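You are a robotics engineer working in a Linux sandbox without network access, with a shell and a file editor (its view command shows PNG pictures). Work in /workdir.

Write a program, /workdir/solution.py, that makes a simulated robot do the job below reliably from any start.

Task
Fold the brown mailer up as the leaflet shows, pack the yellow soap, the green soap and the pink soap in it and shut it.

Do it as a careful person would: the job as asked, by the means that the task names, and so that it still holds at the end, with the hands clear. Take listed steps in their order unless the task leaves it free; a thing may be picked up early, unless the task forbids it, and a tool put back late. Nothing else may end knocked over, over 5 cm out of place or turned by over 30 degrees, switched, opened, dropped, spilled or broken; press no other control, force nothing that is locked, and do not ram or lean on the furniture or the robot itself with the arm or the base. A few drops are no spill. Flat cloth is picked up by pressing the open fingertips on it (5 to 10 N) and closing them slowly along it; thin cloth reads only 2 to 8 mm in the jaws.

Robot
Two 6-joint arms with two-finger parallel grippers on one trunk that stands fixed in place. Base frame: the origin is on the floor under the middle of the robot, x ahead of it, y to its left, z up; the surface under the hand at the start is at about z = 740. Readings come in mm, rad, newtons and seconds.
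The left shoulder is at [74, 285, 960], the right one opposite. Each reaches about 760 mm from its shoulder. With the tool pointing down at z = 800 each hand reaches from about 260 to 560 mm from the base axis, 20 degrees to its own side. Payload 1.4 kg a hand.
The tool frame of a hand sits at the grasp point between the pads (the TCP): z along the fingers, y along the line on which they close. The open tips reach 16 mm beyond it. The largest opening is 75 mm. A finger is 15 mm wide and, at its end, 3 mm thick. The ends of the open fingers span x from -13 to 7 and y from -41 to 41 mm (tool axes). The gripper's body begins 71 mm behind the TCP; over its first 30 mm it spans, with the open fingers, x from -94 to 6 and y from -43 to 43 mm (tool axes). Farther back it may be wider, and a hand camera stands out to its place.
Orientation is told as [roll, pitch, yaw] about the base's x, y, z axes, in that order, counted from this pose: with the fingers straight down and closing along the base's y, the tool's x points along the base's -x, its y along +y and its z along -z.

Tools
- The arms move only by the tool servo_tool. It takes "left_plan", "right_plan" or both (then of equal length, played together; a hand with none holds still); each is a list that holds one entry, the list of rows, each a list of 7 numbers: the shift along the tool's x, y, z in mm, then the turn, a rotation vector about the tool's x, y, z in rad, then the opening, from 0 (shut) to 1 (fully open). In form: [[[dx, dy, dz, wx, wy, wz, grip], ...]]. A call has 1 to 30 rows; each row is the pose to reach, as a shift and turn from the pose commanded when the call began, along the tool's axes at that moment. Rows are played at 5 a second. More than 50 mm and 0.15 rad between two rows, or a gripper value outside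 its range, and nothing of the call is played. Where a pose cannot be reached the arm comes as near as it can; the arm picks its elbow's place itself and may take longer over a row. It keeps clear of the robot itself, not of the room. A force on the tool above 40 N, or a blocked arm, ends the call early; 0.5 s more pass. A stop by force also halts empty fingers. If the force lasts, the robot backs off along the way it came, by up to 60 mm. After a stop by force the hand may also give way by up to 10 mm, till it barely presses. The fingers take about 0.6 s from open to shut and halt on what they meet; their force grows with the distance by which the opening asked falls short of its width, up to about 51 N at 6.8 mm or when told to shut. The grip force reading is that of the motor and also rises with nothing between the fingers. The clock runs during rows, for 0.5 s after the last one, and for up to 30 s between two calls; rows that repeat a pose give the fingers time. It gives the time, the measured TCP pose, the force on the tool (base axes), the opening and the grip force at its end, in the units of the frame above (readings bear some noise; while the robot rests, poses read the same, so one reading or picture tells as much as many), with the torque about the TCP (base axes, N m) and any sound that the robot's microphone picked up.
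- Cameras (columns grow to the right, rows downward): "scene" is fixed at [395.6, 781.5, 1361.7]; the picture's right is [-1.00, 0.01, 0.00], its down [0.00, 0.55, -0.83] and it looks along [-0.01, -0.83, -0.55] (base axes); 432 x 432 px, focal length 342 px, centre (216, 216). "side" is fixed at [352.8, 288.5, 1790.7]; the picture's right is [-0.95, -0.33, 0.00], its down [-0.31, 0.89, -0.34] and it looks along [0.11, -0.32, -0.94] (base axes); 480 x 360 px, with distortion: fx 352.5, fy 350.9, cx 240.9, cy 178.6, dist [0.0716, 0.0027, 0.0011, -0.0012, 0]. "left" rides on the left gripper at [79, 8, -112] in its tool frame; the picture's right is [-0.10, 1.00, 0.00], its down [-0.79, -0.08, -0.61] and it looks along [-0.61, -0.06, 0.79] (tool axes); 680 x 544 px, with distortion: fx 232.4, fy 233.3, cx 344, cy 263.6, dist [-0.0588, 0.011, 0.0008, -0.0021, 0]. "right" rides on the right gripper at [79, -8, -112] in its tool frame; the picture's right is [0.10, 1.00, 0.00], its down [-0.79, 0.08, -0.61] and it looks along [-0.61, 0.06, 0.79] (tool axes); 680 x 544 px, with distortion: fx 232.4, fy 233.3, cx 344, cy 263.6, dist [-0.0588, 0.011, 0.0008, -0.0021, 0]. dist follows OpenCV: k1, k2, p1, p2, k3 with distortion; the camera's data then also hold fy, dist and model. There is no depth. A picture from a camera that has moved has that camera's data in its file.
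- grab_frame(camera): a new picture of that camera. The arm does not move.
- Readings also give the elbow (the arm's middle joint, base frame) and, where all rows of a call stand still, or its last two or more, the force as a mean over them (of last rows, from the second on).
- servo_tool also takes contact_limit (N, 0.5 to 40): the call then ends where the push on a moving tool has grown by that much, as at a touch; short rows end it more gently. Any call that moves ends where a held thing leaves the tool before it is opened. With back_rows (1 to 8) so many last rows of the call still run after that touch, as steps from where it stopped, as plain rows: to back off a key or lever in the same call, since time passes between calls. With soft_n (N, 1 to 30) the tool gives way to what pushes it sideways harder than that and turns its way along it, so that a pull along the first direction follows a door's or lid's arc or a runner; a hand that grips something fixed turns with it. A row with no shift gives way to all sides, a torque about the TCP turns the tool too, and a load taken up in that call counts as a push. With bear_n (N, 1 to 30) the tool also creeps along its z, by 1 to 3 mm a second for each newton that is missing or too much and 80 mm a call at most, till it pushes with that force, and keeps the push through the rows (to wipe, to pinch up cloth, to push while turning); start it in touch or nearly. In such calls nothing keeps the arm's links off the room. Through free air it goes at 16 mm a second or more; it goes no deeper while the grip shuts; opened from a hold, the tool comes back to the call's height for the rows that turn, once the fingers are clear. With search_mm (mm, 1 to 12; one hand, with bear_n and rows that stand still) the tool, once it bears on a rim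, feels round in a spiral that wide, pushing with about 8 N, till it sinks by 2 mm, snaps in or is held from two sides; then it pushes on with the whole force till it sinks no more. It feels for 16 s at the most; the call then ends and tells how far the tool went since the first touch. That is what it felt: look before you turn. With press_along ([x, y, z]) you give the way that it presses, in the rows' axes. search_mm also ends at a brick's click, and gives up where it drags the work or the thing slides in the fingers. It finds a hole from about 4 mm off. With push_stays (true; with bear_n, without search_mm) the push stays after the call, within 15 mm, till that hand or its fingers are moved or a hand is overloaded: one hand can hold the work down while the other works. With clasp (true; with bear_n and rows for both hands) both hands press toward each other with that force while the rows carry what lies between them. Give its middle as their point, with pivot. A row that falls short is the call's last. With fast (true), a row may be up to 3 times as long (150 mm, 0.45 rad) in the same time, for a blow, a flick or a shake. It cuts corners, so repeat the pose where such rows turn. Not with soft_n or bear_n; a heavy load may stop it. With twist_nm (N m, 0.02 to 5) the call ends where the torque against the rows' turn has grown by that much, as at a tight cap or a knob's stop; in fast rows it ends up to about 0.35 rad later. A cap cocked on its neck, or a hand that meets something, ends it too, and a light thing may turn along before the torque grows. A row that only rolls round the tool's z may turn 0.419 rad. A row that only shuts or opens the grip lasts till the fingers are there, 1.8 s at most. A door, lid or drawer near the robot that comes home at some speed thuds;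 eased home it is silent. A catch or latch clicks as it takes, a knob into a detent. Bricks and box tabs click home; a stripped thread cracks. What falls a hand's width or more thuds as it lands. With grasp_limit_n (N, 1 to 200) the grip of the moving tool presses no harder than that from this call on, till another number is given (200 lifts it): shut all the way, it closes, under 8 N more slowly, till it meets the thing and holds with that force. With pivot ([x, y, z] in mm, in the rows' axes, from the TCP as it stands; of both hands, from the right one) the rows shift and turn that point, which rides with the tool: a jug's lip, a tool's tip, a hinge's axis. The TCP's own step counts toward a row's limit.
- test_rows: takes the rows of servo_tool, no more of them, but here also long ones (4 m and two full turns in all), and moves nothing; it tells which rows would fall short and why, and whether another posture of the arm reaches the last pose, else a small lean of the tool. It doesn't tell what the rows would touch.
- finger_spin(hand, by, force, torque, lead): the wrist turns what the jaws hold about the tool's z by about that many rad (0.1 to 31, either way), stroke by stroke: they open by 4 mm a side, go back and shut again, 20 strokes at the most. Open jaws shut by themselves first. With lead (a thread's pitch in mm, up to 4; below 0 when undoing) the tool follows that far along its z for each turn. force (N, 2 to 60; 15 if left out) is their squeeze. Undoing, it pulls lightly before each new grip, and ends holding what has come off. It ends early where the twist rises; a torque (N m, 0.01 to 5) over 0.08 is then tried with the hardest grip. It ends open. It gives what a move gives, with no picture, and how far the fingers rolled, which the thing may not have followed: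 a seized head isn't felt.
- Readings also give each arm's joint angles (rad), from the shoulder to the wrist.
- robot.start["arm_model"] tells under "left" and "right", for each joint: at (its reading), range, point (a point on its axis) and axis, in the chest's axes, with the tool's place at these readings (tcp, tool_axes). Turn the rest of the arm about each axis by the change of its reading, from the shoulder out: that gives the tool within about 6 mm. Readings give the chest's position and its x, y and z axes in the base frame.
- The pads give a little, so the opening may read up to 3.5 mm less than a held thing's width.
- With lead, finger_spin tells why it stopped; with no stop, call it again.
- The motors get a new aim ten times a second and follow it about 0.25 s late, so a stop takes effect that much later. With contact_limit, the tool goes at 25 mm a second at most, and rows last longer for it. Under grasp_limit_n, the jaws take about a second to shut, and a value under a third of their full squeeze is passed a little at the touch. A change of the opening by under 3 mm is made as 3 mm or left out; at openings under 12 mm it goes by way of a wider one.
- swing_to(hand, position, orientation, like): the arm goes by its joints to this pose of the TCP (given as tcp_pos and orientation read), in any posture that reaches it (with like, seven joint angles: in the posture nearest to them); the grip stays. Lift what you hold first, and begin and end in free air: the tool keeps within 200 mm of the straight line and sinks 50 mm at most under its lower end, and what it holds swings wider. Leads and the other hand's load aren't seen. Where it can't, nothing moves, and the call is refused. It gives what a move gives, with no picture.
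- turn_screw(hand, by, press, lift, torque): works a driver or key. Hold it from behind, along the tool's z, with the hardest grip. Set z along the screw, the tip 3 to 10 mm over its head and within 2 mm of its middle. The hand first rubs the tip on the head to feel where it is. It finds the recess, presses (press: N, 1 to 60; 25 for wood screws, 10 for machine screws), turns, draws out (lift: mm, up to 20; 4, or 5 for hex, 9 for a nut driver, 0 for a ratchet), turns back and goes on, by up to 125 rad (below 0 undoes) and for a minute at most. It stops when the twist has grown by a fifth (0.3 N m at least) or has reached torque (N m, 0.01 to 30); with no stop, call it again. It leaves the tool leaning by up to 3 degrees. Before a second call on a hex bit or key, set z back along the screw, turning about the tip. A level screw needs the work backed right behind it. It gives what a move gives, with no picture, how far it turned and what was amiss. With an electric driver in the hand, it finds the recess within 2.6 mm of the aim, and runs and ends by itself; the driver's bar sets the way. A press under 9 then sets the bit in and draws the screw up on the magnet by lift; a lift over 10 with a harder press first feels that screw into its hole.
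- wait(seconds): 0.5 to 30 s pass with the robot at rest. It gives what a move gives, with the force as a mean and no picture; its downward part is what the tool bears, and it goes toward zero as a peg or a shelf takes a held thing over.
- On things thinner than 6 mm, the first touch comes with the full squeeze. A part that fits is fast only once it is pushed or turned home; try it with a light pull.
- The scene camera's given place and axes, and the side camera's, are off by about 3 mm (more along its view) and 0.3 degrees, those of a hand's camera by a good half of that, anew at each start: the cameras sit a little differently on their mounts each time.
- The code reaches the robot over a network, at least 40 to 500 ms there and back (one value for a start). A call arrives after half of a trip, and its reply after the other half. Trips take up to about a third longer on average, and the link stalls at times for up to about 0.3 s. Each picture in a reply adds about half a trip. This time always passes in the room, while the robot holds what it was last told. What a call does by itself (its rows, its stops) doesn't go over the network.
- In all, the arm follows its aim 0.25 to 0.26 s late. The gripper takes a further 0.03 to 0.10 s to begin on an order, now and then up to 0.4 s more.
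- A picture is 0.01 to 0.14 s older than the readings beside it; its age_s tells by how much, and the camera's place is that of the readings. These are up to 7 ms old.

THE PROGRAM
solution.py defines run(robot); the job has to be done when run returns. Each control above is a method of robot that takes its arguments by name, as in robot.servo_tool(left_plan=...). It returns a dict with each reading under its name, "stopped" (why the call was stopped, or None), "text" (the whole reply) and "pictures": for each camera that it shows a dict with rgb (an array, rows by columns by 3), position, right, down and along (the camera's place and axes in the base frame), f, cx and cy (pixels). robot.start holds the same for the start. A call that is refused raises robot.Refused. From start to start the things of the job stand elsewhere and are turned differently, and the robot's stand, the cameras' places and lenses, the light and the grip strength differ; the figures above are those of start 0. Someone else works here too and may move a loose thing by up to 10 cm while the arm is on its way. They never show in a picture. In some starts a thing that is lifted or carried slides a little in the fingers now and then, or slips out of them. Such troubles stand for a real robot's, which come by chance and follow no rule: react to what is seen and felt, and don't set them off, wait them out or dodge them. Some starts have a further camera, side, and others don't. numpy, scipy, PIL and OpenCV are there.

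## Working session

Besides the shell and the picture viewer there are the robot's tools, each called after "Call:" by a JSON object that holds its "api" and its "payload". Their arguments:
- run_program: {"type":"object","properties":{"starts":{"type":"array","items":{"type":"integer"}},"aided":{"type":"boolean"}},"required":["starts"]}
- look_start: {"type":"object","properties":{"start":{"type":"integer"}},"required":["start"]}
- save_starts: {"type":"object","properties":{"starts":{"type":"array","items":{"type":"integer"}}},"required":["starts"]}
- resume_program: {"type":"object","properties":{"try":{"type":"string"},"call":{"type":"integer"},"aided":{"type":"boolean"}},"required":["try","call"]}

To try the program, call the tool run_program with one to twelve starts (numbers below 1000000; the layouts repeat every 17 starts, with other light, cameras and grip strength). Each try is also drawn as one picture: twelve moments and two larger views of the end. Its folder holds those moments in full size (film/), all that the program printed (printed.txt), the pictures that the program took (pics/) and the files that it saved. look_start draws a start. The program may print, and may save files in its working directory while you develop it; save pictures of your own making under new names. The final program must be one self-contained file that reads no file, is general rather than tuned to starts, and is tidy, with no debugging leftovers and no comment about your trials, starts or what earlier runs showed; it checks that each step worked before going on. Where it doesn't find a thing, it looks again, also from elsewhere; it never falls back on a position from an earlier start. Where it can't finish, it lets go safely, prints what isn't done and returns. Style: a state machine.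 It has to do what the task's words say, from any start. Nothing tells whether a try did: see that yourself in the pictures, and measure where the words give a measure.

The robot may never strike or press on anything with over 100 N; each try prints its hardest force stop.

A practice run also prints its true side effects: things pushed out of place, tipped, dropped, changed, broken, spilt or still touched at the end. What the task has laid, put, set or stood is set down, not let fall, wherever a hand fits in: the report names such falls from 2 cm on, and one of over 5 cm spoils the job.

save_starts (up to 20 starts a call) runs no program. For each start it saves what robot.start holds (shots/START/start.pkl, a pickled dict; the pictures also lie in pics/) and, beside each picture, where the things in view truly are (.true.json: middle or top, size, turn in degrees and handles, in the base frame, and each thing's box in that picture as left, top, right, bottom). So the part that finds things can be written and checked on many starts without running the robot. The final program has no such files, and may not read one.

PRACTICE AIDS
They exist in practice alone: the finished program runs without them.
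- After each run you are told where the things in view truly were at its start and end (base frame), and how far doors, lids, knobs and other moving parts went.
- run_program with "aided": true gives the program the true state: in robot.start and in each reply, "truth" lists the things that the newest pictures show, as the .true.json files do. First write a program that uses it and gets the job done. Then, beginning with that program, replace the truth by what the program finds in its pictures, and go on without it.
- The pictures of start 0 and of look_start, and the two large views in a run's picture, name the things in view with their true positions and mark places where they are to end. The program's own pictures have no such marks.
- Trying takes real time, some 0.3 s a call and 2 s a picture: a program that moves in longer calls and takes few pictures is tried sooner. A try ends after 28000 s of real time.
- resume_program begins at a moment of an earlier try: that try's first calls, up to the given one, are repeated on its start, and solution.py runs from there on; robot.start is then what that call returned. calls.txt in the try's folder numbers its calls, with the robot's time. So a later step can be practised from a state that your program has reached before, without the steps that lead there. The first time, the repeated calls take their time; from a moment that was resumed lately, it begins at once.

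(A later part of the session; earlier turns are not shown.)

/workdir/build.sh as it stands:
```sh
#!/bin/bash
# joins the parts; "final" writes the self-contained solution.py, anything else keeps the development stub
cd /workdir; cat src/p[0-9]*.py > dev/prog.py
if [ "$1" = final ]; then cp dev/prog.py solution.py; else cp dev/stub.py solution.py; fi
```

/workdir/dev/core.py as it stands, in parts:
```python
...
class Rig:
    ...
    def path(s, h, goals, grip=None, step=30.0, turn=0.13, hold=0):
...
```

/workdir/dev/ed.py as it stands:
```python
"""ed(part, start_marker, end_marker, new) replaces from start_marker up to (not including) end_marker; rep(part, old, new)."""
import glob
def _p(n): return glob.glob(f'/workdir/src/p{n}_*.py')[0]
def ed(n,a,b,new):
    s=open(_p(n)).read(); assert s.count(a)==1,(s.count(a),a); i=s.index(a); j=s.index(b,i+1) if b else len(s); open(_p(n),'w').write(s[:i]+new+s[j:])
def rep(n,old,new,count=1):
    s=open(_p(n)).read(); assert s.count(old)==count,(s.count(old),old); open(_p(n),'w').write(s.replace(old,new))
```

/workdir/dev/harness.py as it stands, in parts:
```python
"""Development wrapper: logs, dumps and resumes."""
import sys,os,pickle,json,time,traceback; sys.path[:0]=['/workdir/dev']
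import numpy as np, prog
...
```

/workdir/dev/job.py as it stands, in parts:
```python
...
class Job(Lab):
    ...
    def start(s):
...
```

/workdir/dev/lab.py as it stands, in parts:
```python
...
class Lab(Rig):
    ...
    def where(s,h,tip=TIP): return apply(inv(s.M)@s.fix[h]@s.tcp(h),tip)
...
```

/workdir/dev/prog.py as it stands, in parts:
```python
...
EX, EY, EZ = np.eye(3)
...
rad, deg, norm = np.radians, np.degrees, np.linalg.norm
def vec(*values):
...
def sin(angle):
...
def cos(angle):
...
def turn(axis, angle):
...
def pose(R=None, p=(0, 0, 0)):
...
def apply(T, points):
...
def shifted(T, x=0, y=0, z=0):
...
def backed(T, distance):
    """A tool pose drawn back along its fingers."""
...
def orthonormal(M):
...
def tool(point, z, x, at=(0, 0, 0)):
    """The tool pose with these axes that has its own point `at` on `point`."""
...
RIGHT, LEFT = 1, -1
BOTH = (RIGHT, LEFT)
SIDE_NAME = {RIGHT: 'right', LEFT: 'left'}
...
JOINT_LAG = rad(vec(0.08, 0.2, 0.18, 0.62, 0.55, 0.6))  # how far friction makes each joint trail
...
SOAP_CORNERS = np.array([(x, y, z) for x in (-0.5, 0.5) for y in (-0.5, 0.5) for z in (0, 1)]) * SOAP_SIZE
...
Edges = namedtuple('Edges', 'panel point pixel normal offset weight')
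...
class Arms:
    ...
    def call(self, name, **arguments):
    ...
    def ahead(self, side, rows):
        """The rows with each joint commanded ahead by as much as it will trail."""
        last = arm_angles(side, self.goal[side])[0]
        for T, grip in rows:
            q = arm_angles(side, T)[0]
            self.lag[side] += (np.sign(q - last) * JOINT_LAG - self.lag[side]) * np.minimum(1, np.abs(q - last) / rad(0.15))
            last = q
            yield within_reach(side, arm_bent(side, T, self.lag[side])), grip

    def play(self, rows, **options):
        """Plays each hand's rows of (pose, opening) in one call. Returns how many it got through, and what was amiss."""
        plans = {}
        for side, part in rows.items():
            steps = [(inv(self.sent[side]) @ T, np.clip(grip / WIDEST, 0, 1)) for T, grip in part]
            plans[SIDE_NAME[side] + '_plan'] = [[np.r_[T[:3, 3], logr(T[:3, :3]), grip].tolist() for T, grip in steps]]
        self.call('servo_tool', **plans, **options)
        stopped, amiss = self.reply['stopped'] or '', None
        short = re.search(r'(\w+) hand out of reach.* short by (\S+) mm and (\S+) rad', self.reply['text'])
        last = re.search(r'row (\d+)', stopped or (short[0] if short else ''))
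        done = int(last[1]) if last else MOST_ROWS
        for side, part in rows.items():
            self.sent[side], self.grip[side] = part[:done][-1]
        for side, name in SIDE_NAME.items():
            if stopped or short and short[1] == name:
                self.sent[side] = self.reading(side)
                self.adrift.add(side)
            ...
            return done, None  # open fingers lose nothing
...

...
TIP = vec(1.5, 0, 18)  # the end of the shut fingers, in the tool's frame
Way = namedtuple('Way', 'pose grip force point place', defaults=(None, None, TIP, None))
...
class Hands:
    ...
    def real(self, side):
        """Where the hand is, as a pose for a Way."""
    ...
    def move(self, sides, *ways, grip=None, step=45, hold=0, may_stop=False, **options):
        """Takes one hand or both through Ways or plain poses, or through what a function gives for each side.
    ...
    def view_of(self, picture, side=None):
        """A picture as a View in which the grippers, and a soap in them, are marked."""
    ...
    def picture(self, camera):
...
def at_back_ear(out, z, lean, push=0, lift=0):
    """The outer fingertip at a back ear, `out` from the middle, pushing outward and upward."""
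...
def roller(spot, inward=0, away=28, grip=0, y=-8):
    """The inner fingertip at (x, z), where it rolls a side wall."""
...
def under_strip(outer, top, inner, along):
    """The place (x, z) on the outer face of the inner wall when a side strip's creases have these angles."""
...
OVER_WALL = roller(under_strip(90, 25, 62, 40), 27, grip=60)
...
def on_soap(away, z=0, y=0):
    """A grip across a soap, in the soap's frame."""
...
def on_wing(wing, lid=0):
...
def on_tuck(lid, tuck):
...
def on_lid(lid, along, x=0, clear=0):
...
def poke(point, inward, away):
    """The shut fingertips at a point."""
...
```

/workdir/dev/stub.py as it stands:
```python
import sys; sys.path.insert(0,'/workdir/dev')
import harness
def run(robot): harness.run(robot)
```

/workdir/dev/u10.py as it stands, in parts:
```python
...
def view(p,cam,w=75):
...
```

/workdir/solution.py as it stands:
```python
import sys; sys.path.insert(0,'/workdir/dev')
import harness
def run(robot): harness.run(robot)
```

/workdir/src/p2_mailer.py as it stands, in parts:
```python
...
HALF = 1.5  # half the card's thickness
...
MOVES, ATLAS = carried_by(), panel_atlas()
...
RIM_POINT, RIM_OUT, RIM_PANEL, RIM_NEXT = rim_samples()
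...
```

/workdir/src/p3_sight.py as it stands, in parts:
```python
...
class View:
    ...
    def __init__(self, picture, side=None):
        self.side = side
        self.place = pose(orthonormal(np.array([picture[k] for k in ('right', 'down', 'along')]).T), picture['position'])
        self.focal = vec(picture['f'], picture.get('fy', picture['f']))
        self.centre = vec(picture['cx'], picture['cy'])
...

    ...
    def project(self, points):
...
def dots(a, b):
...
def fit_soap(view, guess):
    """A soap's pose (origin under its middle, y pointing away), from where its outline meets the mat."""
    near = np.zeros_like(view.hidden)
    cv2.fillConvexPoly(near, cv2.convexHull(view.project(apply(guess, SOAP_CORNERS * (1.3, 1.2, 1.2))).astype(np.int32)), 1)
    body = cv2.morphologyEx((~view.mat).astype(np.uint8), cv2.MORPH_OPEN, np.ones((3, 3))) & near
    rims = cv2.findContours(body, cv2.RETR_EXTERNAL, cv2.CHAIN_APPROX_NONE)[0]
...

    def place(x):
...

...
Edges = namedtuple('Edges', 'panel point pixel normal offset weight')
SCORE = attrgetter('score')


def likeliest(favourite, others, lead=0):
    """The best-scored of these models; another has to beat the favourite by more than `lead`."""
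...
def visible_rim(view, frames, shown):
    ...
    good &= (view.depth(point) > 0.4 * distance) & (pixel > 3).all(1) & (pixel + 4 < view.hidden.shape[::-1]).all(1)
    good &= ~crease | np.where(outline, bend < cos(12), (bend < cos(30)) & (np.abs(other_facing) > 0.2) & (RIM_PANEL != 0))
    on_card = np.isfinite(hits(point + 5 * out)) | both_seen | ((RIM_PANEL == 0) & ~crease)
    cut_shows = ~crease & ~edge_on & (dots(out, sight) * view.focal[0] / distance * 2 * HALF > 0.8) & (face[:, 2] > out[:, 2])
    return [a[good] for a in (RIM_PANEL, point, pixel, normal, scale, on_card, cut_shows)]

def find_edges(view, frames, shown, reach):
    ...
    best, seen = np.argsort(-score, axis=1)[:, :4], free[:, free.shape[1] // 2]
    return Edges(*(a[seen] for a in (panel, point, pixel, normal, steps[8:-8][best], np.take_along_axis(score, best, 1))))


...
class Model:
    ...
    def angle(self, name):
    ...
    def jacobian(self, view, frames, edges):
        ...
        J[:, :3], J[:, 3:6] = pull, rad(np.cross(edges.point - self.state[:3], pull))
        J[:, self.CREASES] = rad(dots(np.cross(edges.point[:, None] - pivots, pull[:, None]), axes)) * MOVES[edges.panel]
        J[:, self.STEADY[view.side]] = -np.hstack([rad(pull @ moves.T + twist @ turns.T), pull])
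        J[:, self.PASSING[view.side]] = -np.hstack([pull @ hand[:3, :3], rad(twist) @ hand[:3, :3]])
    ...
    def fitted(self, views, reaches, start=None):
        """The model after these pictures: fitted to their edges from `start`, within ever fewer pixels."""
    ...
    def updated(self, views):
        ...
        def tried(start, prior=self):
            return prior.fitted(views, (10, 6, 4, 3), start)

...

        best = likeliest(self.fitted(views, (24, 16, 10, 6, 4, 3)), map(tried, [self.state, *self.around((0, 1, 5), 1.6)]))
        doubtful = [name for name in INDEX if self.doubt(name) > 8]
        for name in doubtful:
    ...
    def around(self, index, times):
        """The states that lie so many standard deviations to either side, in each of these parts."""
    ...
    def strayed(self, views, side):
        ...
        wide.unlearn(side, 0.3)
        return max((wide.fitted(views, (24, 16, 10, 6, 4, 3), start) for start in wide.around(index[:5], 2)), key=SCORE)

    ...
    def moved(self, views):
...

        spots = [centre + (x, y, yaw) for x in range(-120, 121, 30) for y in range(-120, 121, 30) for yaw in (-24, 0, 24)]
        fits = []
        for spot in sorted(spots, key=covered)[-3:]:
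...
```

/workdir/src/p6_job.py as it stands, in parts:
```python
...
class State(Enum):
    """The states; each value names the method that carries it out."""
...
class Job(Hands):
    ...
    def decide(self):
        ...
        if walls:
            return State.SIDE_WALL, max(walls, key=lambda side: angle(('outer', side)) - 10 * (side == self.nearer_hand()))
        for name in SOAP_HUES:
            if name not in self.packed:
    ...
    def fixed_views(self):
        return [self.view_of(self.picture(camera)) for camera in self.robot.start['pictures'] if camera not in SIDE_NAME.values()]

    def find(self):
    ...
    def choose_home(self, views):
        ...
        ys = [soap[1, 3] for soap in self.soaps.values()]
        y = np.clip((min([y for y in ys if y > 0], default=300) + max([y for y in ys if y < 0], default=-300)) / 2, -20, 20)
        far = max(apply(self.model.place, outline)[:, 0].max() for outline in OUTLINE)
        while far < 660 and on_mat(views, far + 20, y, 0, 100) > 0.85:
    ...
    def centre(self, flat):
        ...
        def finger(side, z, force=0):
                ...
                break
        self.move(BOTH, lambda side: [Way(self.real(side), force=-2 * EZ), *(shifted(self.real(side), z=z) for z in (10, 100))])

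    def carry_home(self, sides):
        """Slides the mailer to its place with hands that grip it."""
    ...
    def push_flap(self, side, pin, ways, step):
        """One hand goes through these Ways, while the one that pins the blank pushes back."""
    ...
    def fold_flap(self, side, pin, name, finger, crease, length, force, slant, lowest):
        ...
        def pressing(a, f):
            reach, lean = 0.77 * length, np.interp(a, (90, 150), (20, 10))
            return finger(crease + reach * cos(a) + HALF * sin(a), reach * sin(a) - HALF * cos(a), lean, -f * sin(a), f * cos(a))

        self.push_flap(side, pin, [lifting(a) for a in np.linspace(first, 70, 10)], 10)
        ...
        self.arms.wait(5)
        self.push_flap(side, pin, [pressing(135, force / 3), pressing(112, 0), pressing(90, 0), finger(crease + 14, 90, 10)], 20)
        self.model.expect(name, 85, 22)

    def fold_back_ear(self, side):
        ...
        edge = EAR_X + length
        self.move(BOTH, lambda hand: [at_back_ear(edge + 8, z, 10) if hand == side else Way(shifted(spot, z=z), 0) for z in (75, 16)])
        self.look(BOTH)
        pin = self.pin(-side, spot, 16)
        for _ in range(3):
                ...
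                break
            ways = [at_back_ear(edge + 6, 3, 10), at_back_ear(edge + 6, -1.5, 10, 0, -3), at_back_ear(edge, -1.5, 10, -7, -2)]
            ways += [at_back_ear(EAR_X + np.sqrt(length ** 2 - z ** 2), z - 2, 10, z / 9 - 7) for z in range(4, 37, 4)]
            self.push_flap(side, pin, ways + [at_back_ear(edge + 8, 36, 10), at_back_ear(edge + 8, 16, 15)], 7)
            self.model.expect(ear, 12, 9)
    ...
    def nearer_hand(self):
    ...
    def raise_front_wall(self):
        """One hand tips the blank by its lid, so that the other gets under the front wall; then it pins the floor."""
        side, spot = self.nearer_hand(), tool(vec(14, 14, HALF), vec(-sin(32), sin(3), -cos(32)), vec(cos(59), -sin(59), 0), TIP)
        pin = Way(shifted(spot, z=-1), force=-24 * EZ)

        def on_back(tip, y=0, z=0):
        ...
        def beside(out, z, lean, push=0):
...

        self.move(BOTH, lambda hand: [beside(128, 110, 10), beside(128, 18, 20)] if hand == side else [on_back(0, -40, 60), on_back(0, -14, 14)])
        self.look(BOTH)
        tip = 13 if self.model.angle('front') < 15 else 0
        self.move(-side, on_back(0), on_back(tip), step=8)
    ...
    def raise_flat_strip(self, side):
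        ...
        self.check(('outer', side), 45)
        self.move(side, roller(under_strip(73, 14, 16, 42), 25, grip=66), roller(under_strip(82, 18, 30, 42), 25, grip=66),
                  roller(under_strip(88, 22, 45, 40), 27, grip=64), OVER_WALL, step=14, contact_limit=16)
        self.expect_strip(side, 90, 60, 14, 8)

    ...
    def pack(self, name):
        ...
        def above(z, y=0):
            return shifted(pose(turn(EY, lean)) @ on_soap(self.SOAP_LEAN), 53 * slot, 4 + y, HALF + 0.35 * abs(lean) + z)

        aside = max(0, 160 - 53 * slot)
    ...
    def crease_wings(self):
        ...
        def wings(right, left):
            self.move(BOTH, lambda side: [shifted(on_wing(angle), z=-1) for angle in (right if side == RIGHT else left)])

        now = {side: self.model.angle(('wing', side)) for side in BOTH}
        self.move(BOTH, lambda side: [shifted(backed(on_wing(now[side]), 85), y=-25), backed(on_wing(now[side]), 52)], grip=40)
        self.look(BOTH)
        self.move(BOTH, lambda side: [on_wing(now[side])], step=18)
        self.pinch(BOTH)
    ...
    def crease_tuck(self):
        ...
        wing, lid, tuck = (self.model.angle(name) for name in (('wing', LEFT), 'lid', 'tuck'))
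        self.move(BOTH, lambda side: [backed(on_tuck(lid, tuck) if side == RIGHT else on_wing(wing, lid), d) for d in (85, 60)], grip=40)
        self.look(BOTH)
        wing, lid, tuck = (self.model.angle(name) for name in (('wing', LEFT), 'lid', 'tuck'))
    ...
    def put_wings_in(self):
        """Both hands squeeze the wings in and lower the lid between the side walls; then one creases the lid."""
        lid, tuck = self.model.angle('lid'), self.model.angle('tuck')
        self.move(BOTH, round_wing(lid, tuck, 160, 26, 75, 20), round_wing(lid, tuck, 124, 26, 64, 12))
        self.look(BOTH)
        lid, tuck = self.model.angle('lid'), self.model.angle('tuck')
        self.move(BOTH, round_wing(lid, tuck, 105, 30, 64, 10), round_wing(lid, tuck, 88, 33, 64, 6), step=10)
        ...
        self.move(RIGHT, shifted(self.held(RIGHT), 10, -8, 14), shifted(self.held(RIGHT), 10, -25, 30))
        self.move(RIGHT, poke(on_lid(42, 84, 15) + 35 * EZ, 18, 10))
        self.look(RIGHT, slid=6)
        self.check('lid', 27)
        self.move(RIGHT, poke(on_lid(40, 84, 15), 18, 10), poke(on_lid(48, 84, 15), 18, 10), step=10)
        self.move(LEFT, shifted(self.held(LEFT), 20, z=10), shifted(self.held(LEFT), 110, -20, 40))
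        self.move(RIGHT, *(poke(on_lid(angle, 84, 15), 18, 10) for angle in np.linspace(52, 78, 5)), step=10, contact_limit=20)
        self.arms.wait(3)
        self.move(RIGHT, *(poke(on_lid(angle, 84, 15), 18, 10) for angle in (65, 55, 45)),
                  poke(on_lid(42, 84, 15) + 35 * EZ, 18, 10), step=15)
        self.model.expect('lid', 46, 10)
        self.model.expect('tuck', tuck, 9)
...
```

```bash
cd /workdir; cat > /tmp/e1.py <<'E'
import sys; sys.path.insert(0,'/workdir/dev')
from ed import *
rep(3,"""        self.place = pose(orthonormal(np.array([picture[k] for k in ('right', 'down', 'along')]).T), picture['position'])
""","""        self.place = pose(orthonormal(np.c_[picture['right'], picture['down'], picture['along']]), picture['position'])
""")
rep(3,"""    near = np.zeros_like(view.hidden)
    cv2.fillConvexPoly(near, cv2.convexHull(view.project(apply(guess, SOAP_CORNERS * (1.3, 1.2, 1.2))).astype(np.int32)), 1)
""","""    hull = cv2.convexHull(view.project(apply(guess, SOAP_CORNERS * (1.3, 1.2, 1.2))).astype(np.int32))
    near = cv2.fillConvexPoly(np.zeros_like(view.hidden), hull, 1)
""")
rep(3,"""    good &= ~crease | np.where(outline, bend < cos(12), (bend < cos(30)) & (np.abs(other_facing) > 0.2) & (RIM_PANEL != 0))
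""","""    sharp = (bend < cos(30)) & (np.abs(other_facing) > 0.2) & (RIM_PANEL != 0)
    good &= ~crease | np.where(outline, bend < cos(12), sharp)
""")
rep(3,"""    cut_shows = ~crease & ~edge_on & (dots(out, sight) * view.focal[0] / distance * 2 * HALF > 0.8) & (face[:, 2] > out[:, 2])
""","""    cut_pixels = dots(out, sight) * view.focal[0] / distance * 2 * HALF
    cut_shows = ~crease & ~edge_on & (cut_pixels > 0.8) & (face[:, 2] > out[:, 2])
""")
rep(3,"""    return Edges(*(a[seen] for a in (panel, point, pixel, normal, steps[8:-8][best], np.take_along_axis(score, best, 1))))
""","""    offset, weight = steps[8:-8][best], np.take_along_axis(score, best, 1)
    return Edges(*(a[seen] for a in (panel, point, pixel, normal, offset, weight)))
""")
rep(3,"""        J[:, self.CREASES] = rad(dots(np.cross(edges.point[:, None] - pivots, pull[:, None]), axes)) * MOVES[edges.panel]
""","""        levers = edges.point[:, None] - pivots
        J[:, self.CREASES] = rad(dots(np.cross(levers, pull[:, None]), axes)) * MOVES[edges.panel]
""")
rep(3,"""        best = likeliest(self.fitted(views, (24, 16, 10, 6, 4, 3)), map(tried, [self.state, *self.around((0, 1, 5), 1.6)]))
""","""        best = likeliest(self.fitted(views, FROM_AFAR), map(tried, [self.state, *self.around((0, 1, 5), 1.6)]))
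""")
rep(3,"prior.fitted(views, (10, 6, 4, 3), start)","prior.fitted(views, FROM_NEAR, start)")
rep(3,"wide.fitted(views, (24, 16, 10, 6, 4, 3), start)","wide.fitted(views, FROM_AFAR, start)")
rep(3,"""SCORE = attrgetter('score')
""","""SCORE = attrgetter('score')
FROM_AFAR, FROM_NEAR = (24, 16, 10, 6, 4, 3), (10, 6, 4, 3)  # how many pixels away a fit seeks edges, round by round
""")
rep(3,"""        spots = [centre + (x, y, yaw) for x in range(-120, 121, 30) for y in range(-120, 121, 30) for yaw in (-24, 0, 24)]
""","""        shifts = range(-120, 121, 30)
        spots = [centre + (x, y, yaw) for x in shifts for y in shifts for yaw in (-24, 0, 24)]
""")
rep(4,"""            self.lag[side] += (np.sign(q - last) * JOINT_LAG - self.lag[side]) * np.minimum(1, np.abs(q - last) / rad(0.15))
""","""            share = np.minimum(1, np.abs(q - last) / rad(0.15))
            self.lag[side] += share * (np.sign(q - last) * JOINT_LAG - self.lag[side])
""")
rep(4,"Plays each hand's rows of (pose, opening) in one call. Returns how many it got through, and what was amiss.","Plays each hand's rows of (pose, opening) in one call. Returns how many were played, and what was amiss.")
rep(6,"""            return State.SIDE_WALL, max(walls, key=lambda side: angle(('outer', side)) - 10 * (side == self.nearer_hand()))
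""","""            holder = self.nearer_hand()
            return State.SIDE_WALL, max(walls, key=lambda side: angle(('outer', side)) - 10 * (side == holder))
""")
rep(6,"""        return [self.view_of(self.picture(camera)) for camera in self.robot.start['pictures'] if camera not in SIDE_NAME.values()]
""","""        cameras = [camera for camera in self.robot.start['pictures'] if camera not in SIDE_NAME.values()]
        return [self.view_of(self.picture(camera)) for camera in cameras]
""")
rep(6,"""        y = np.clip((min([y for y in ys if y > 0], default=300) + max([y for y in ys if y < 0], default=-300)) / 2, -20, 20)
""","""        left, right = min([y for y in ys if y > 0], default=300), max([y for y in ys if y < 0], default=-300)
        y = np.clip((left + right) / 2, -20, 20)
""")
rep(6,"""        self.move(BOTH, lambda side: [Way(self.real(side), force=-2 * EZ), *(shifted(self.real(side), z=z) for z in (10, 100))])
""","""        self.move(BOTH, lambda side: [Way(self.real(side), force=-2 * EZ),
                                      shifted(self.real(side), z=10), shifted(self.real(side), z=100)])
""")
rep(6,"""            return finger(crease + reach * cos(a) + HALF * sin(a), reach * sin(a) - HALF * cos(a), lean, -f * sin(a), f * cos(a))
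""","""            out, z = crease + reach * cos(a) + HALF * sin(a), reach * sin(a) - HALF * cos(a)
            return finger(out, z, lean, -f * sin(a), f * cos(a))
""")
rep(6,"""        self.push_flap(side, pin, [pressing(135, force / 3), pressing(112, 0), pressing(90, 0), finger(crease + 14, 90, 10)], 20)
""","""        off = [pressing(135, force / 3), pressing(112, 0), pressing(90, 0), finger(crease + 14, 90, 10)]
        self.push_flap(side, pin, off, 20)
""")
rep(6,"""        self.move(BOTH, lambda hand: [at_back_ear(edge + 8, z, 10) if hand == side else Way(shifted(spot, z=z), 0) for z in (75, 16)])
""","""        self.move(BOTH, lambda hand: [at_back_ear(edge + 8, z, 10) if hand == side else Way(shifted(spot, z=z), 0)
                                      for z in (75, 16)])
""")
rep(6,"""            ways = [at_back_ear(edge + 6, 3, 10), at_back_ear(edge + 6, -1.5, 10, 0, -3), at_back_ear(edge, -1.5, 10, -7, -2)]
""","""            ways = [at_back_ear(edge + 6, 3, 10), at_back_ear(edge + 6, -1.5, 10, 0, -3),
                    at_back_ear(edge, -1.5, 10, -7, -2)]
""")
rep(6,"""        side, spot = self.nearer_hand(), tool(vec(14, 14, HALF), vec(-sin(32), sin(3), -cos(32)), vec(cos(59), -sin(59), 0), TIP)
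""","""        side = self.nearer_hand()
        spot = tool(vec(14, 14, HALF), vec(-sin(32), sin(3), -cos(32)), vec(cos(59), -sin(59), 0), TIP)
""")
rep(6,"""        self.move(BOTH, lambda hand: [beside(128, 110, 10), beside(128, 18, 20)] if hand == side else [on_back(0, -40, 60), on_back(0, -14, 14)])
""","""        self.move(BOTH, lambda hand: [beside(128, 110, 10), beside(128, 18, 20)] if hand == side
                  else [on_back(0, -40, 60), on_back(0, -14, 14)])
""")
rep(6,"""        self.move(side, roller(under_strip(73, 14, 16, 42), 25, grip=66), roller(under_strip(82, 18, 30, 42), 25, grip=66),
                  roller(under_strip(88, 22, 45, 40), 27, grip=64), OVER_WALL, step=14, contact_limit=16)
""","""        rising = ((73, 14, 16, 42), 25, 66), ((82, 18, 30, 42), 25, 66), ((88, 22, 45, 40), 27, 64)
        self.move(side, *(roller(under_strip(*strip), lean, grip=grip) for strip, lean, grip in rising), OVER_WALL,
                  step=14, contact_limit=16)
""")
rep(6,"""            return shifted(pose(turn(EY, lean)) @ on_soap(self.SOAP_LEAN), 53 * slot, 4 + y, HALF + 0.35 * abs(lean) + z)
""","""            grip = pose(turn(EY, lean)) @ on_soap(self.SOAP_LEAN)
            return shifted(grip, 53 * slot, 4 + y, HALF + 0.35 * abs(lean) + z)
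""")
rep(6,"""            self.move(BOTH, lambda side: [shifted(on_wing(angle), z=-1) for angle in (right if side == RIGHT else left)])
""","""            self.move(BOTH, lambda side: [shifted(on_wing(a), z=-1) for a in (right if side == RIGHT else left)])
""")
rep(6,"""        self.move(BOTH, lambda side: [shifted(backed(on_wing(now[side]), 85), y=-25), backed(on_wing(now[side]), 52)], grip=40)
""","""        self.move(BOTH, lambda side: [shifted(backed(on_wing(now[side]), 85), y=-25), backed(on_wing(now[side]), 52)],
                  grip=40)
""")
rep(6,"""        self.move(BOTH, lambda side: [backed(on_tuck(lid, tuck) if side == RIGHT else on_wing(wing, lid), d) for d in (85, 60)], grip=40)
""","""        self.move(BOTH, lambda side: [backed(on_tuck(lid, tuck) if side == RIGHT else on_wing(wing, lid), clear)
                                      for clear in (85, 60)], grip=40)
""")
rep(6,"""        self.move(RIGHT, *(poke(on_lid(angle, 84, 15), 18, 10) for angle in np.linspace(52, 78, 5)), step=10, contact_limit=20)
""","""        self.move(RIGHT, *map(pushing, np.linspace(52, 78, 5)), step=10, contact_limit=20)
""")
rep(6,"""        self.move(RIGHT, poke(on_lid(42, 84, 15) + 35 * EZ, 18, 10))
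""","""        self.move(RIGHT, pushing(42, 35))
""")
rep(6,"""        self.move(RIGHT, poke(on_lid(40, 84, 15), 18, 10), poke(on_lid(48, 84, 15), 18, 10), step=10)
""","""        self.move(RIGHT, pushing(40), pushing(48), step=10)
""")
rep(6,"""        self.move(RIGHT, *(poke(on_lid(angle, 84, 15), 18, 10) for angle in (65, 55, 45)),
                  poke(on_lid(42, 84, 15) + 35 * EZ, 18, 10), step=15)
""","""        self.move(RIGHT, pushing(65), pushing(55), pushing(45), pushing(42, 35), step=15)
""")
rep(6,'''then one creases the lid."""
''','''then one creases the lid."""
        def pushing(angle, clear=0):
            return poke(on_lid(angle, 84, 15) + clear * EZ, 18, 10)

''')
E
python3 /tmp/e1.py;  awk 'length>120{print FILENAME":"FNR": "$0}' src/*.py; ./build.sh final; python3 -c "import solution"; tail -c 300 src/p2_mailer.py | cat -A | tail -4
```

```text
def on_table(x, y, yaw=-90.0, z=TABLE + HALF):$
    return pose(turn(EZ, yaw), (x, y, z))$
$
$
```

Call:
{"api": "run_program", "payload": {"starts": [1036,1037,1038,1039,1040,1041,1042,1043,1044,1045]}}

```text
start 1036: the program ran to its end; ended at 689 s after 435 calls; force stops 0; side effects: none; picture: runs/123_start1036/film.png
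truly, at the start (base frame, mm): brown mailer middle [359.0, -43.0, 741.0], turned -123.0 degrees; yellow soap middle [337.0, 229.0, 748.0], turned -89.0 degrees; brown mailer inside top [362.0, -46.0, 743.0], turned -123.0 degrees; green soap middle [363.0, -437.0, 748.0], turned -65.0 degrees; pink soap middle [514.0, -383.0, 748.0], turned -60.0 degrees; brown mailer front wall middle [290.0, 2.0, 741.0], turned to 0.0 degrees (shut 90.0, open 0.0); brown mailer right front ear middle [226.0, -97.0, 741.0], turned to -0.0 degrees (shut 90.0, open 0.0); brown mailer right inner wall middle [250.0, -210.0, 741.0], turned to -0.0 degrees (shut 90.0, open 0.0); brown mailer right wall top middle [268.0, -181.0, 741.0], turned to -0.0 degrees (shut 90.0, open 0.0); brown mailer right back ear middle [363.0, -186.0, 741.0], turned to 0.0 degrees (shut 90.0, open 0.0); brown mailer left front ear middle [355.0, 100.0, 741.0], turned to -0.0 degrees (shut 90.0, open 0.0); brown mailer right outer wall middle [288.0, -152.0, 741.0], turned to -0.0 degrees (shut 90.0, open 0.0); brown mailer right lid wing middle [436.0, -226.0, 741.0], turned to 0.0 degrees (shut 90.0, open 0.0); brown mailer left outer wall middle [430.0, 65.0, 741.0], turned to -0.0 degrees (shut 90.0, open 0.0); brown mailer back wall middle [428.0, -89.0, 741.0], turned to -0.0 degrees (shut 90.0, open 0.0); brown mailer left wall top middle [449.0, 94.0, 741.0], turned to -0.0 degrees (shut 90.0, open 0.0)
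truly, at the end (base frame, mm): brown mailer middle [371.0, -29.0, 741.0], turned -89.0 degrees; yellow soap middle [387.0, 24.0, 751.0], turned -89.0 degrees; brown mailer inside top [375.0, -29.0, 743.0], turned -89.0 degrees; green soap middle [388.0, -87.0, 751.0], turned -89.0 degrees; pink soap middle [388.0, -32.0, 751.0], turned -89.0 degrees; brown mailer left wall top middle [369.0, 66.0, 805.0], turned to 79.9 degrees (shut 90.0, open 0.0); brown mailer right wall top middle [372.0, -124.0, 805.0], turned to 80.8 degrees (shut 90.0, open 0.0); brown mailer left outer wall middle [369.0, 70.0, 773.0], turned to 89.6 degrees (shut 90.0, open 0.0); brown mailer left lid wing middle [371.0, 58.0, 779.0], turned to 89.1 degrees (shut 90.0, open 0.0); brown mailer left inner wall middle [369.0, 62.0, 775.0], turned to 99.4 degrees (shut 90.0, open 0.0); brown mailer right lid wing middle [374.0, -116.0, 779.0], turned to 89.1 degrees (shut 90.0, open 0.0); brown mailer right front ear middle [343.0, -125.0, 772.0], turned to 89.5 degrees (shut 90.0, open 0.0); brown mailer right outer wall middle [373.0, -127.0, 773.0], turned to 89.6 degrees (shut 90.0, open 0.0); brown mailer right inner wall middle [372.0, -120.0, 775.0], turned to 98.5 degrees (shut 90.0, open 0.0); brown mailer left back ear middle [397.0, 67.0, 771.0], turned to 89.5 degrees (shut 90.0, open 0.0); brown mailer right back ear middle [401.0, -124.0, 771.0], turned to 89.5 degrees (shut 90.0, open 0.0)
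truly, parts that move: brown mailer front wall turns from 90 (shut) to 0 (open) degrees: 0 at the start, 0 to 149.5 on the way, 89.2 at the end; brown mailer right front ear turns from 90 (shut) to 0 (open) degrees: -0 at the start, -38.4 to 162.6 on the way, 89.5 at the end; brown mailer right inner wall turns from 90 (shut) to 0 (open) degrees: -0 at the start, -0 to 110.4 on the way, 98.5 at the end; brown mailer right wall top turns from 90 (shut) to 0 (open) degrees: -0 at the start, -0 to 82.3 on the way, 80.8 at the end; brown mailer right back ear turns from 90 (shut) to 0 (open) degrees: 0 at the start, 0 to 157.5 on the way, 89.5 at the end; brown mailer left front ear turns from 90 (shut) to 0 (open) degrees: -0 at the start, -38.4 to 162.7 on the way, 89.5 at the end; brown mailer right outer wall turns from 90 (shut) to 0 (open) degrees: -0 at the start, -0 to 90.4 on the way, 89.6 at the end; brown mailer right lid wing turns from 90 (shut) to 0 (open) degrees: 0 at the start, -0.7 to 119 on the way, 89.1 at the end
The mailer is folded, packed and shut.

start 1037: the program ran to its end; ended at 657 s after 389 calls; force stops 0; side effects: none; picture: runs/123_start1037/film.png
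truly, at the start (base frame, mm): brown mailer middle [371.0, -9.0, 741.0], turned -105.0 degrees; yellow soap middle [337.0, 270.0, 748.0], turned -115.0 degrees; brown mailer inside top [375.0, -10.0, 743.0], turned -105.0 degrees; green soap middle [333.0, -352.0, 748.0], turned -125.0 degrees; pink soap middle [510.0, -338.0, 748.0], turned -106.0 degrees; brown mailer right inner wall middle [320.0, -201.0, 741.0], turned to -0.0 degrees (shut 90.0, open 0.0); brown mailer front wall middle [291.0, 12.0, 741.0], turned to 0.0 degrees (shut 90.0, open 0.0); brown mailer right wall top middle [329.0, -168.0, 741.0], turned to -0.0 degrees (shut 90.0, open 0.0); brown mailer right outer wall middle [338.0, -134.0, 741.0], turned to -0.0 degrees (shut 90.0, open 0.0); brown mailer left front ear middle [322.0, 126.0, 741.0], turned to -0.0 degrees (shut 90.0, open 0.0); brown mailer right back ear middle [420.0, -143.0, 741.0], turned to 0.0 degrees (shut 90.0, open 0.0); brown mailer right front ear middle [262.0, -102.0, 741.0], turned to -0.0 degrees (shut 90.0, open 0.0); brown mailer left outer wall middle [404.0, 117.0, 741.0], turned to -0.0 degrees (shut 90.0, open 0.0); brown mailer right lid wing middle [502.0, -157.0, 741.0], turned to 0.0 degrees (shut 90.0, open 0.0); brown mailer left wall top middle [413.0, 151.0, 741.0], turned to -0.0 degrees (shut 90.0, open 0.0); brown mailer back wall middle [452.0, -30.0, 741.0], turned to -0.0 degrees (shut 90.0, open 0.0)
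truly, at the end (base frame, mm): brown mailer middle [383.0, -25.0, 741.0], turned -87.0 degrees; yellow soap middle [398.0, 31.0, 751.0], turned -87.0 degrees; brown mailer inside top [387.0, -25.0, 743.0], turned -87.0 degrees; green soap middle [403.0, -81.0, 751.0], turned -87.0 degrees; pink soap middle [401.0, -26.0, 751.0], turned -87.0 degrees; brown mailer left wall top middle [378.0, 70.0, 805.0], turned to 77.7 degrees (shut 90.0, open 0.0); brown mailer right wall top middle [387.0, -120.0, 805.0], turned to 80.4 degrees (shut 90.0, open 0.0); brown mailer left lid wing middle [380.0, 62.0, 779.0], turned to 89.1 degrees (shut 90.0, open 0.0); brown mailer left outer wall middle [378.0, 73.0, 773.0], turned to 89.7 degrees (shut 90.0, open 0.0); brown mailer left inner wall middle [379.0, 66.0, 775.0], turned to 101.5 degrees (shut 90.0, open 0.0); brown mailer left front ear middle [349.0, 69.0, 772.0], turned to 89.5 degrees (shut 90.0, open 0.0); brown mailer right front ear middle [358.0, -121.0, 772.0], turned to 89.5 degrees (shut 90.0, open 0.0); brown mailer right outer wall middle [388.0, -123.0, 773.0], turned to 89.6 degrees (shut 90.0, open 0.0); brown mailer right lid wing middle [389.0, -112.0, 779.0], turned to 89.1 degrees (shut 90.0, open 0.0); brown mailer right inner wall middle [387.0, -116.0, 775.0], turned to 98.9 degrees (shut 90.0, open 0.0); brown mailer left back ear middle [407.0, 71.0, 771.0], turned to 89.5 degrees (shut 90.0, open 0.0)
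truly, parts that move: brown mailer right inner wall turns from 90 (shut) to 0 (open) degrees: -0 at the start, -0 to 109.3 on the way, 98.9 at the end; brown mailer front wall turns from 90 (shut) to 0 (open) degrees: 0 at the start, 0 to 145.6 on the way, 89.2 at the end; brown mailer right wall top turns from 90 (shut) to 0 (open) degrees: -0 at the start, -0 to 81.4 on the way, 80.4 at the end; brown mailer right outer wall turns from 90 (shut) to 0 (open) degrees: -0 at the start, -0 to 90.4 on the way, 89.6 at the end; brown mailer left front ear turns from 90 (shut) to 0 (open) degrees: -0 at the start, -25.5 to 160.1 on the way, 89.5 at the end; brown mailer right back ear turns from 90 (shut) to 0 (open) degrees: 0 at the start, 0 to 156 on the way, 89.5 at the end; brown mailer right front ear turns from 90 (shut) to 0 (open) degrees: -0 at the start, -25.5 to 159.5 on the way, 89.5 at the end; brown mailer left outer wall turns from 90 (shut) to 0 (open) degrees: -0 at the start, -0 to 90.7 on the way, 89.7 at the end
The mailer is folded, packed and shut.

start 1038: the program ran to its end; ended at 701 s after 434 calls; force stops 0; side effects: none; picture: runs/123_start1038/film.png
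truly, at the start (base frame, mm): brown mailer middle [419.0, 148.0, 741.0], turned -117.0 degrees; yellow soap middle [396.0, 376.0, 748.0], turned -61.0 degrees; brown mailer inside top [422.0, 146.0, 743.0], turned -117.0 degrees; green soap middle [367.0, -260.0, 748.0], turned -99.0 degrees; pink soap middle [479.0, -274.0, 748.0], turned -76.0 degrees; brown mailer right inner wall middle [330.0, -30.0, 741.0], turned to -0.0 degrees (shut 90.0, open 0.0); brown mailer front wall middle [345.0, 185.0, 741.0], turned to 0.0 degrees (shut 90.0, open 0.0); brown mailer right front ear middle [293.0, 79.0, 741.0], turned to -0.0 degrees (shut 90.0, open 0.0); brown mailer right wall top middle [345.0, 0.0, 741.0], turned to -0.0 degrees (shut 90.0, open 0.0); brown mailer right outer wall middle [361.0, 31.0, 741.0], turned to -0.0 degrees (shut 90.0, open 0.0); brown mailer left front ear middle [398.0, 289.0, 741.0], turned to -0.0 degrees (shut 90.0, open 0.0); brown mailer right back ear middle [439.0, 6.0, 741.0], turned to 0.0 degrees (shut 90.0, open 0.0); brown mailer back wall middle [493.0, 110.0, 741.0], turned to -0.0 degrees (shut 90.0, open 0.0); brown mailer left outer wall middle [477.0, 264.0, 741.0], turned to -0.0 degrees (shut 90.0, open 0.0); brown mailer left wall top middle [492.0, 295.0, 741.0], turned to -0.0 degrees (shut 90.0, open 0.0); brown mailer right lid wing middle [516.0, -24.0, 741.0], turned to 0.0 degrees (shut 90.0, open 0.0)
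truly, at the end (base frame, mm): brown mailer middle [381.0, 10.0, 741.0], turned -87.0 degrees; yellow soap middle [396.0, 66.0, 751.0], turned -87.0 degrees; brown mailer inside top [385.0, 10.0, 743.0], turned -87.0 degrees; green soap middle [401.0, -47.0, 751.0], turned -87.0 degrees; brown mailer left wall top middle [377.0, 105.0, 805.0], turned to 80.9 degrees (shut 90.0, open 0.0); brown mailer right wall top middle [385.0, -86.0, 805.0], turned to 80.3 degrees (shut 90.0, open 0.0); brown mailer left lid wing middle [379.0, 97.0, 779.0], turned to 89.1 degrees (shut 90.0, open 0.0); brown mailer left outer wall middle [377.0, 108.0, 773.0], turned to 89.6 degrees (shut 90.0, open 0.0); brown mailer left inner wall middle [377.0, 101.0, 775.0], turned to 98.4 degrees (shut 90.0, open 0.0); brown mailer right front ear middle [356.0, -87.0, 772.0], turned to 89.5 degrees (shut 90.0, open 0.0); brown mailer right lid wing middle [386.0, -78.0, 779.0], turned to 89.1 degrees (shut 90.0, open 0.0); brown mailer right outer wall middle [385.0, -89.0, 773.0], turned to 89.6 degrees (shut 90.0, open 0.0); brown mailer right inner wall middle [385.0, -82.0, 775.0], turned to 99.0 degrees (shut 90.0, open 0.0); brown mailer left back ear middle [405.0, 106.0, 771.0], turned to 89.5 degrees (shut 90.0, open 0.0); brown mailer right back ear middle [413.0, -84.0, 771.0], turned to 89.5 degrees (shut 90.0, open 0.0); brown mailer lid middle [381.0, 10.0, 802.0], turned to 91.5 degrees (shut 90.0, open 0.0)
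truly, parts that move: brown mailer right inner wall turns from 90 (shut) to 0 (open) degrees: -0 at the start, -0 to 110.2 on the way, 99 at the end; brown mailer front wall turns from 90 (shut) to 0 (open) degrees: 0 at the start, 0 to 150.1 on the way, 89.2 at the end; brown mailer right front ear turns from 90 (shut) to 0 (open) degrees: -0 at the start, -40.8 to 155.5 on the way, 89.5 at the end; brown mailer right wall top turns from 90 (shut) to 0 (open) degrees: -0 at the start, -0.1 to 81 on the way, 80.3 at the end; brown mailer right outer wall turns from 90 (shut) to 0 (open) degrees: -0 at the start, -0 to 90.4 on the way, 89.6 at the end; brown mailer left front ear turns from 90 (shut) to 0 (open) degrees: -0 at the start, -40.8 to 162.4 on the way, 89.5 at the end; brown mailer right back ear turns from 90 (shut) to 0 (open) degrees: 0 at the start, 0 to 158.2 on the way, 89.5 at the end; brown mailer back wall turns from 90 (shut) to 0 (open) degrees: -0 at the start, -0 to 92.7 on the way, 91.2 at the end
The mailer is folded, packed and shut.

start 1039: the program ran to its end; ended at 688 s after 434 calls; force stops 0; side effects: none; picture: runs/123_start1039/film.png
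truly, at the start (base frame, mm): brown mailer middle [351.0, 33.0, 741.0], turned -31.0 degrees; yellow soap middle [360.0, 331.0, 748.0], turned -57.0 degrees; brown mailer inside top [353.0, 37.0, 743.0], turned -31.0 degrees; green soap middle [288.0, -320.0, 748.0], turned -102.0 degrees; pink soap middle [408.0, -302.0, 748.0], turned -82.0 degrees; brown mailer left back ear middle [292.0, 163.0, 741.0], turned to 0.0 degrees (shut 90.0, open 0.0); brown mailer left outer wall middle [240.0, 100.0, 741.0], turned to -0.0 degrees (shut 90.0, open 0.0); brown mailer back wall middle [394.0, 105.0, 741.0], turned to -0.0 degrees (shut 90.0, open 0.0); brown mailer left wall top middle [210.0, 117.0, 741.0], turned to -0.0 degrees (shut 90.0, open 0.0); brown mailer left lid wing middle [341.0, 231.0, 741.0], turned to 0.0 degrees (shut 90.0, open 0.0); brown mailer lid middle [435.0, 175.0, 741.0], turned to -0.0 degrees (shut 90.0, open 0.0); brown mailer left inner wall middle [180.0, 135.0, 741.0], turned to -0.0 degrees (shut 90.0, open 0.0); brown mailer left front ear middle [209.0, 23.0, 741.0], turned to -0.0 degrees (shut 90.0, open 0.0); brown mailer right front ear middle [411.0, -97.0, 741.0], turned to -0.0 degrees (shut 90.0, open 0.0); brown mailer front wall middle [309.0, -38.0, 741.0], turned to 0.0 degrees (shut 90.0, open 0.0); brown mailer right back ear middle [494.0, 43.0, 741.0], turned to 0.0 degrees (shut 90.0, open 0.0)
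truly, at the end (base frame, mm): brown mailer middle [377.0, 6.0, 741.0], turned -90.0 degrees; yellow soap middle [394.0, 61.0, 751.0], turned -90.0 degrees; brown mailer inside top [381.0, 6.0, 743.0], turned -90.0 degrees; green soap middle [394.0, -53.0, 751.0], turned -89.0 degrees; pink soap middle [394.0, 1.0, 751.0], turned -90.0 degrees; brown mailer left wall top middle [376.0, 101.0, 805.0], turned to 80.9 degrees (shut 90.0, open 0.0); brown mailer right wall top middle [377.0, -90.0, 805.0], turned to 79.8 degrees (shut 90.0, open 0.0); brown mailer left lid wing middle [378.0, 93.0, 779.0], turned to 89.1 degrees (shut 90.0, open 0.0); brown mailer left outer wall middle [376.0, 104.0, 773.0], turned to 89.6 degrees (shut 90.0, open 0.0); brown mailer right lid wing middle [378.0, -82.0, 779.0], turned to 89.1 degrees (shut 90.0, open 0.0); brown mailer right outer wall middle [377.0, -93.0, 773.0], turned to 89.6 degrees (shut 90.0, open 0.0); brown mailer left inner wall middle [376.0, 97.0, 775.0], turned to 98.3 degrees (shut 90.0, open 0.0); brown mailer right inner wall middle [377.0, -86.0, 775.0], turned to 99.5 degrees (shut 90.0, open 0.0); brown mailer lid middle [377.0, 6.0, 802.0], turned to 91.5 degrees (shut 90.0, open 0.0); brown mailer front wall middle [325.0, 6.0, 773.0], turned to 89.2 degrees (shut 90.0, open 0.0); brown mailer tuck flap middle [328.0, 6.0, 772.0], turned to 88.1 degrees (shut 90.0, open 0.0)
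truly, parts that move: brown mailer left back ear turns from 90 (shut) to 0 (open) degrees: 0 at the start, 0 to 156.8 on the way, 89.5 at the end; brown mailer left outer wall turns from 90 (shut) to 0 (open) degrees: -0 at the start, -0 to 90.4 on the way, 89.6 at the end; brown mailer back wall turns from 90 (shut) to 0 (open) degrees: -0 at the start, -0 to 92.7 on the way, 91.2 at the end; brown mailer left wall top turns from 90 (shut) to 0 (open) degrees: -0 at the start, -0 to 85.6 on the way, 80.9 at the end; brown mailer left lid wing turns from 90 (shut) to 0 (open) degrees: 0 at the start, 0 to 117.9 on the way, 89.1 at the end; brown mailer lid turns from 90 (shut) to 0 (open) degrees: -0 at the start, -7.5 to 91.5 on the way, 91.5 at the end; brown mailer left inner wall turns from 90 (shut) to 0 (open) degrees: -0 at the start, -0 to 110.1 on the way, 98.3 at the end; brown mailer left front ear turns from 90 (shut) to 0 (open) degrees: -0 at the start, -23.5 to 159.9 on the way, 89.5 at the end
The mailer is folded, packed and shut.

start 1040: the program ran to its end; ended at 795 s after 478 calls; force stops 0; side effects: none; picture: runs/123_start1040/film.png
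truly, at the start (base frame, mm): brown mailer middle [288.0, -18.0, 741.0], turned -116.0 degrees; yellow soap middle [309.0, 285.0, 748.0], turned -110.0 degrees; brown mailer inside top [292.0, -20.0, 743.0], turned -116.0 degrees; green soap middle [285.0, -373.0, 748.0], turned -63.0 degrees; pink soap middle [374.0, -386.0, 748.0], turned -96.0 degrees; brown mailer front wall middle [214.0, 18.0, 741.0], turned to 0.0 degrees (shut 90.0, open 0.0); brown mailer back wall middle [363.0, -54.0, 741.0], turned to -0.0 degrees (shut 90.0, open 0.0); brown mailer left front ear middle [265.0, 123.0, 741.0], turned to -0.0 degrees (shut 90.0, open 0.0); brown mailer left outer wall middle [344.0, 99.0, 741.0], turned to -0.0 degrees (shut 90.0, open 0.0); brown mailer right lid wing middle [389.0, -188.0, 741.0], turned to 0.0 degrees (shut 90.0, open 0.0); brown mailer right front ear middle [164.0, -89.0, 741.0], turned to -0.0 degrees (shut 90.0, open 0.0); brown mailer left back ear middle [413.0, 53.0, 741.0], turned to 0.0 degrees (shut 90.0, open 0.0); brown mailer right outer wall middle [232.0, -135.0, 741.0], turned to -0.0 degrees (shut 90.0, open 0.0); brown mailer left wall top middle [359.0, 131.0, 741.0], turned to -0.0 degrees (shut 90.0, open 0.0); brown mailer right back ear middle [311.0, -159.0, 741.0], turned to 0.0 degrees (shut 90.0, open 0.0); brown mailer right wall top middle [217.0, -167.0, 741.0], turned to -0.0 degrees (shut 90.0, open 0.0)
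truly, at the end (base frame, mm): brown mailer middle [379.0, -28.0, 741.0], turned -88.0 degrees; yellow soap middle [394.0, 26.0, 751.0], turned -88.0 degrees; brown mailer inside top [383.0, -28.0, 743.0], turned -88.0 degrees; green soap middle [398.0, -84.0, 751.0], turned -88.0 degrees; pink soap middle [396.0, -29.0, 751.0], turned -88.0 degrees; brown mailer left wall top middle [375.0, 67.0, 805.0], turned to 79.8 degrees (shut 90.0, open 0.0); brown mailer right wall top middle [382.0, -124.0, 805.0], turned to 81.0 degrees (shut 90.0, open 0.0); brown mailer left lid wing middle [377.0, 59.0, 779.0], turned to 89.1 degrees (shut 90.0, open 0.0); brown mailer left outer wall middle [375.0, 70.0, 773.0], turned to 89.6 degrees (shut 90.0, open 0.0); brown mailer left inner wall middle [375.0, 63.0, 775.0], turned to 99.5 degrees (shut 90.0, open 0.0); brown mailer right lid wing middle [383.0, -116.0, 779.0], turned to 89.1 degrees (shut 90.0, open 0.0); brown mailer right outer wall middle [382.0, -127.0, 773.0], turned to 89.6 degrees (shut 90.0, open 0.0); brown mailer right inner wall middle [382.0, -120.0, 775.0], turned to 98.3 degrees (shut 90.0, open 0.0); brown mailer lid middle [379.0, -28.0, 802.0], turned to 91.5 degrees (shut 90.0, open 0.0); brown mailer front wall middle [327.0, -31.0, 773.0], turned to 89.2 degrees (shut 90.0, open 0.0); brown mailer tuck flap middle [330.0, -30.0, 772.0], turned to 88.1 degrees (shut 90.0, open 0.0)
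truly, parts that move: brown mailer front wall turns from 90 (shut) to 0 (open) degrees: 0 at the start, 0 to 150.1 on the way, 89.2 at the end; brown mailer back wall turns from 90 (shut) to 0 (open) degrees: -0 at the start, -0 to 92.8 on the way, 91.2 at the end; brown mailer left front ear turns from 90 (shut) to 0 (open) degrees: -0 at the start, -40.5 to 159.8 on the way, 89.5 at the end; brown mailer left outer wall turns from 90 (shut) to 0 (open) degrees: -0 at the start, -0 to 90.5 on the way, 89.6 at the end; brown mailer right lid wing turns from 90 (shut) to 0 (open) degrees: 0 at the start, 0 to 119.9 on the way, 89.1 at the end; brown mailer right front ear turns from 90 (shut) to 0 (open) degrees: -0 at the start, -40.5 to 158 on the way, 89.5 at the end; brown mailer left back ear turns from 90 (shut) to 0 (open) degrees: 0 at the start, 0 to 158.1 on the way, 89.5 at the end; brown mailer right outer wall turns from 90 (shut) to 0 (open) degrees: -0 at the start, -0 to 90.4 on the way, 89.6 at the end
Trouble in PACK: the pink soap lies elsewhere now
The mailer is folded, packed and shut.

start 1041: the program ran to its end; ended at 814 s after 465 calls; force stops 0; side effects: none; picture: runs/123_start1041/film.png
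truly, at the start (base frame, mm): brown mailer middle [277.0, -58.0, 741.0], turned -83.0 degrees; yellow soap middle [287.0, 268.0, 748.0], turned -57.0 degrees; brown mailer inside top [281.0, -58.0, 743.0], turned -83.0 degrees; green soap middle [298.0, -377.0, 748.0], turned -102.0 degrees; pink soap middle [384.0, -331.0, 748.0], turned -85.0 degrees; brown mailer right inner wall middle [301.0, -256.0, 741.0], turned to -0.0 degrees (shut 90.0, open 0.0); brown mailer left outer wall middle [262.0, 71.0, 741.0], turned to -0.0 degrees (shut 90.0, open 0.0); brown mailer right wall top middle [297.0, -222.0, 741.0], turned to -0.0 degrees (shut 90.0, open 0.0); brown mailer left wall top middle [258.0, 105.0, 741.0], turned to -0.0 degrees (shut 90.0, open 0.0); brown mailer right outer wall middle [293.0, -187.0, 741.0], turned to -0.0 degrees (shut 90.0, open 0.0); brown mailer left back ear middle [344.0, 68.0, 741.0], turned to 0.0 degrees (shut 90.0, open 0.0); brown mailer left front ear middle [182.0, 49.0, 741.0], turned to -0.0 degrees (shut 90.0, open 0.0); brown mailer left inner wall middle [254.0, 139.0, 741.0], turned to -0.0 degrees (shut 90.0, open 0.0); brown mailer right back ear middle [372.0, -165.0, 741.0], turned to 0.0 degrees (shut 90.0, open 0.0); brown mailer right front ear middle [210.0, -185.0, 741.0], turned to -0.0 degrees (shut 90.0, open 0.0); brown mailer back wall middle [360.0, -49.0, 741.0], turned to -0.0 degrees (shut 90.0, open 0.0)
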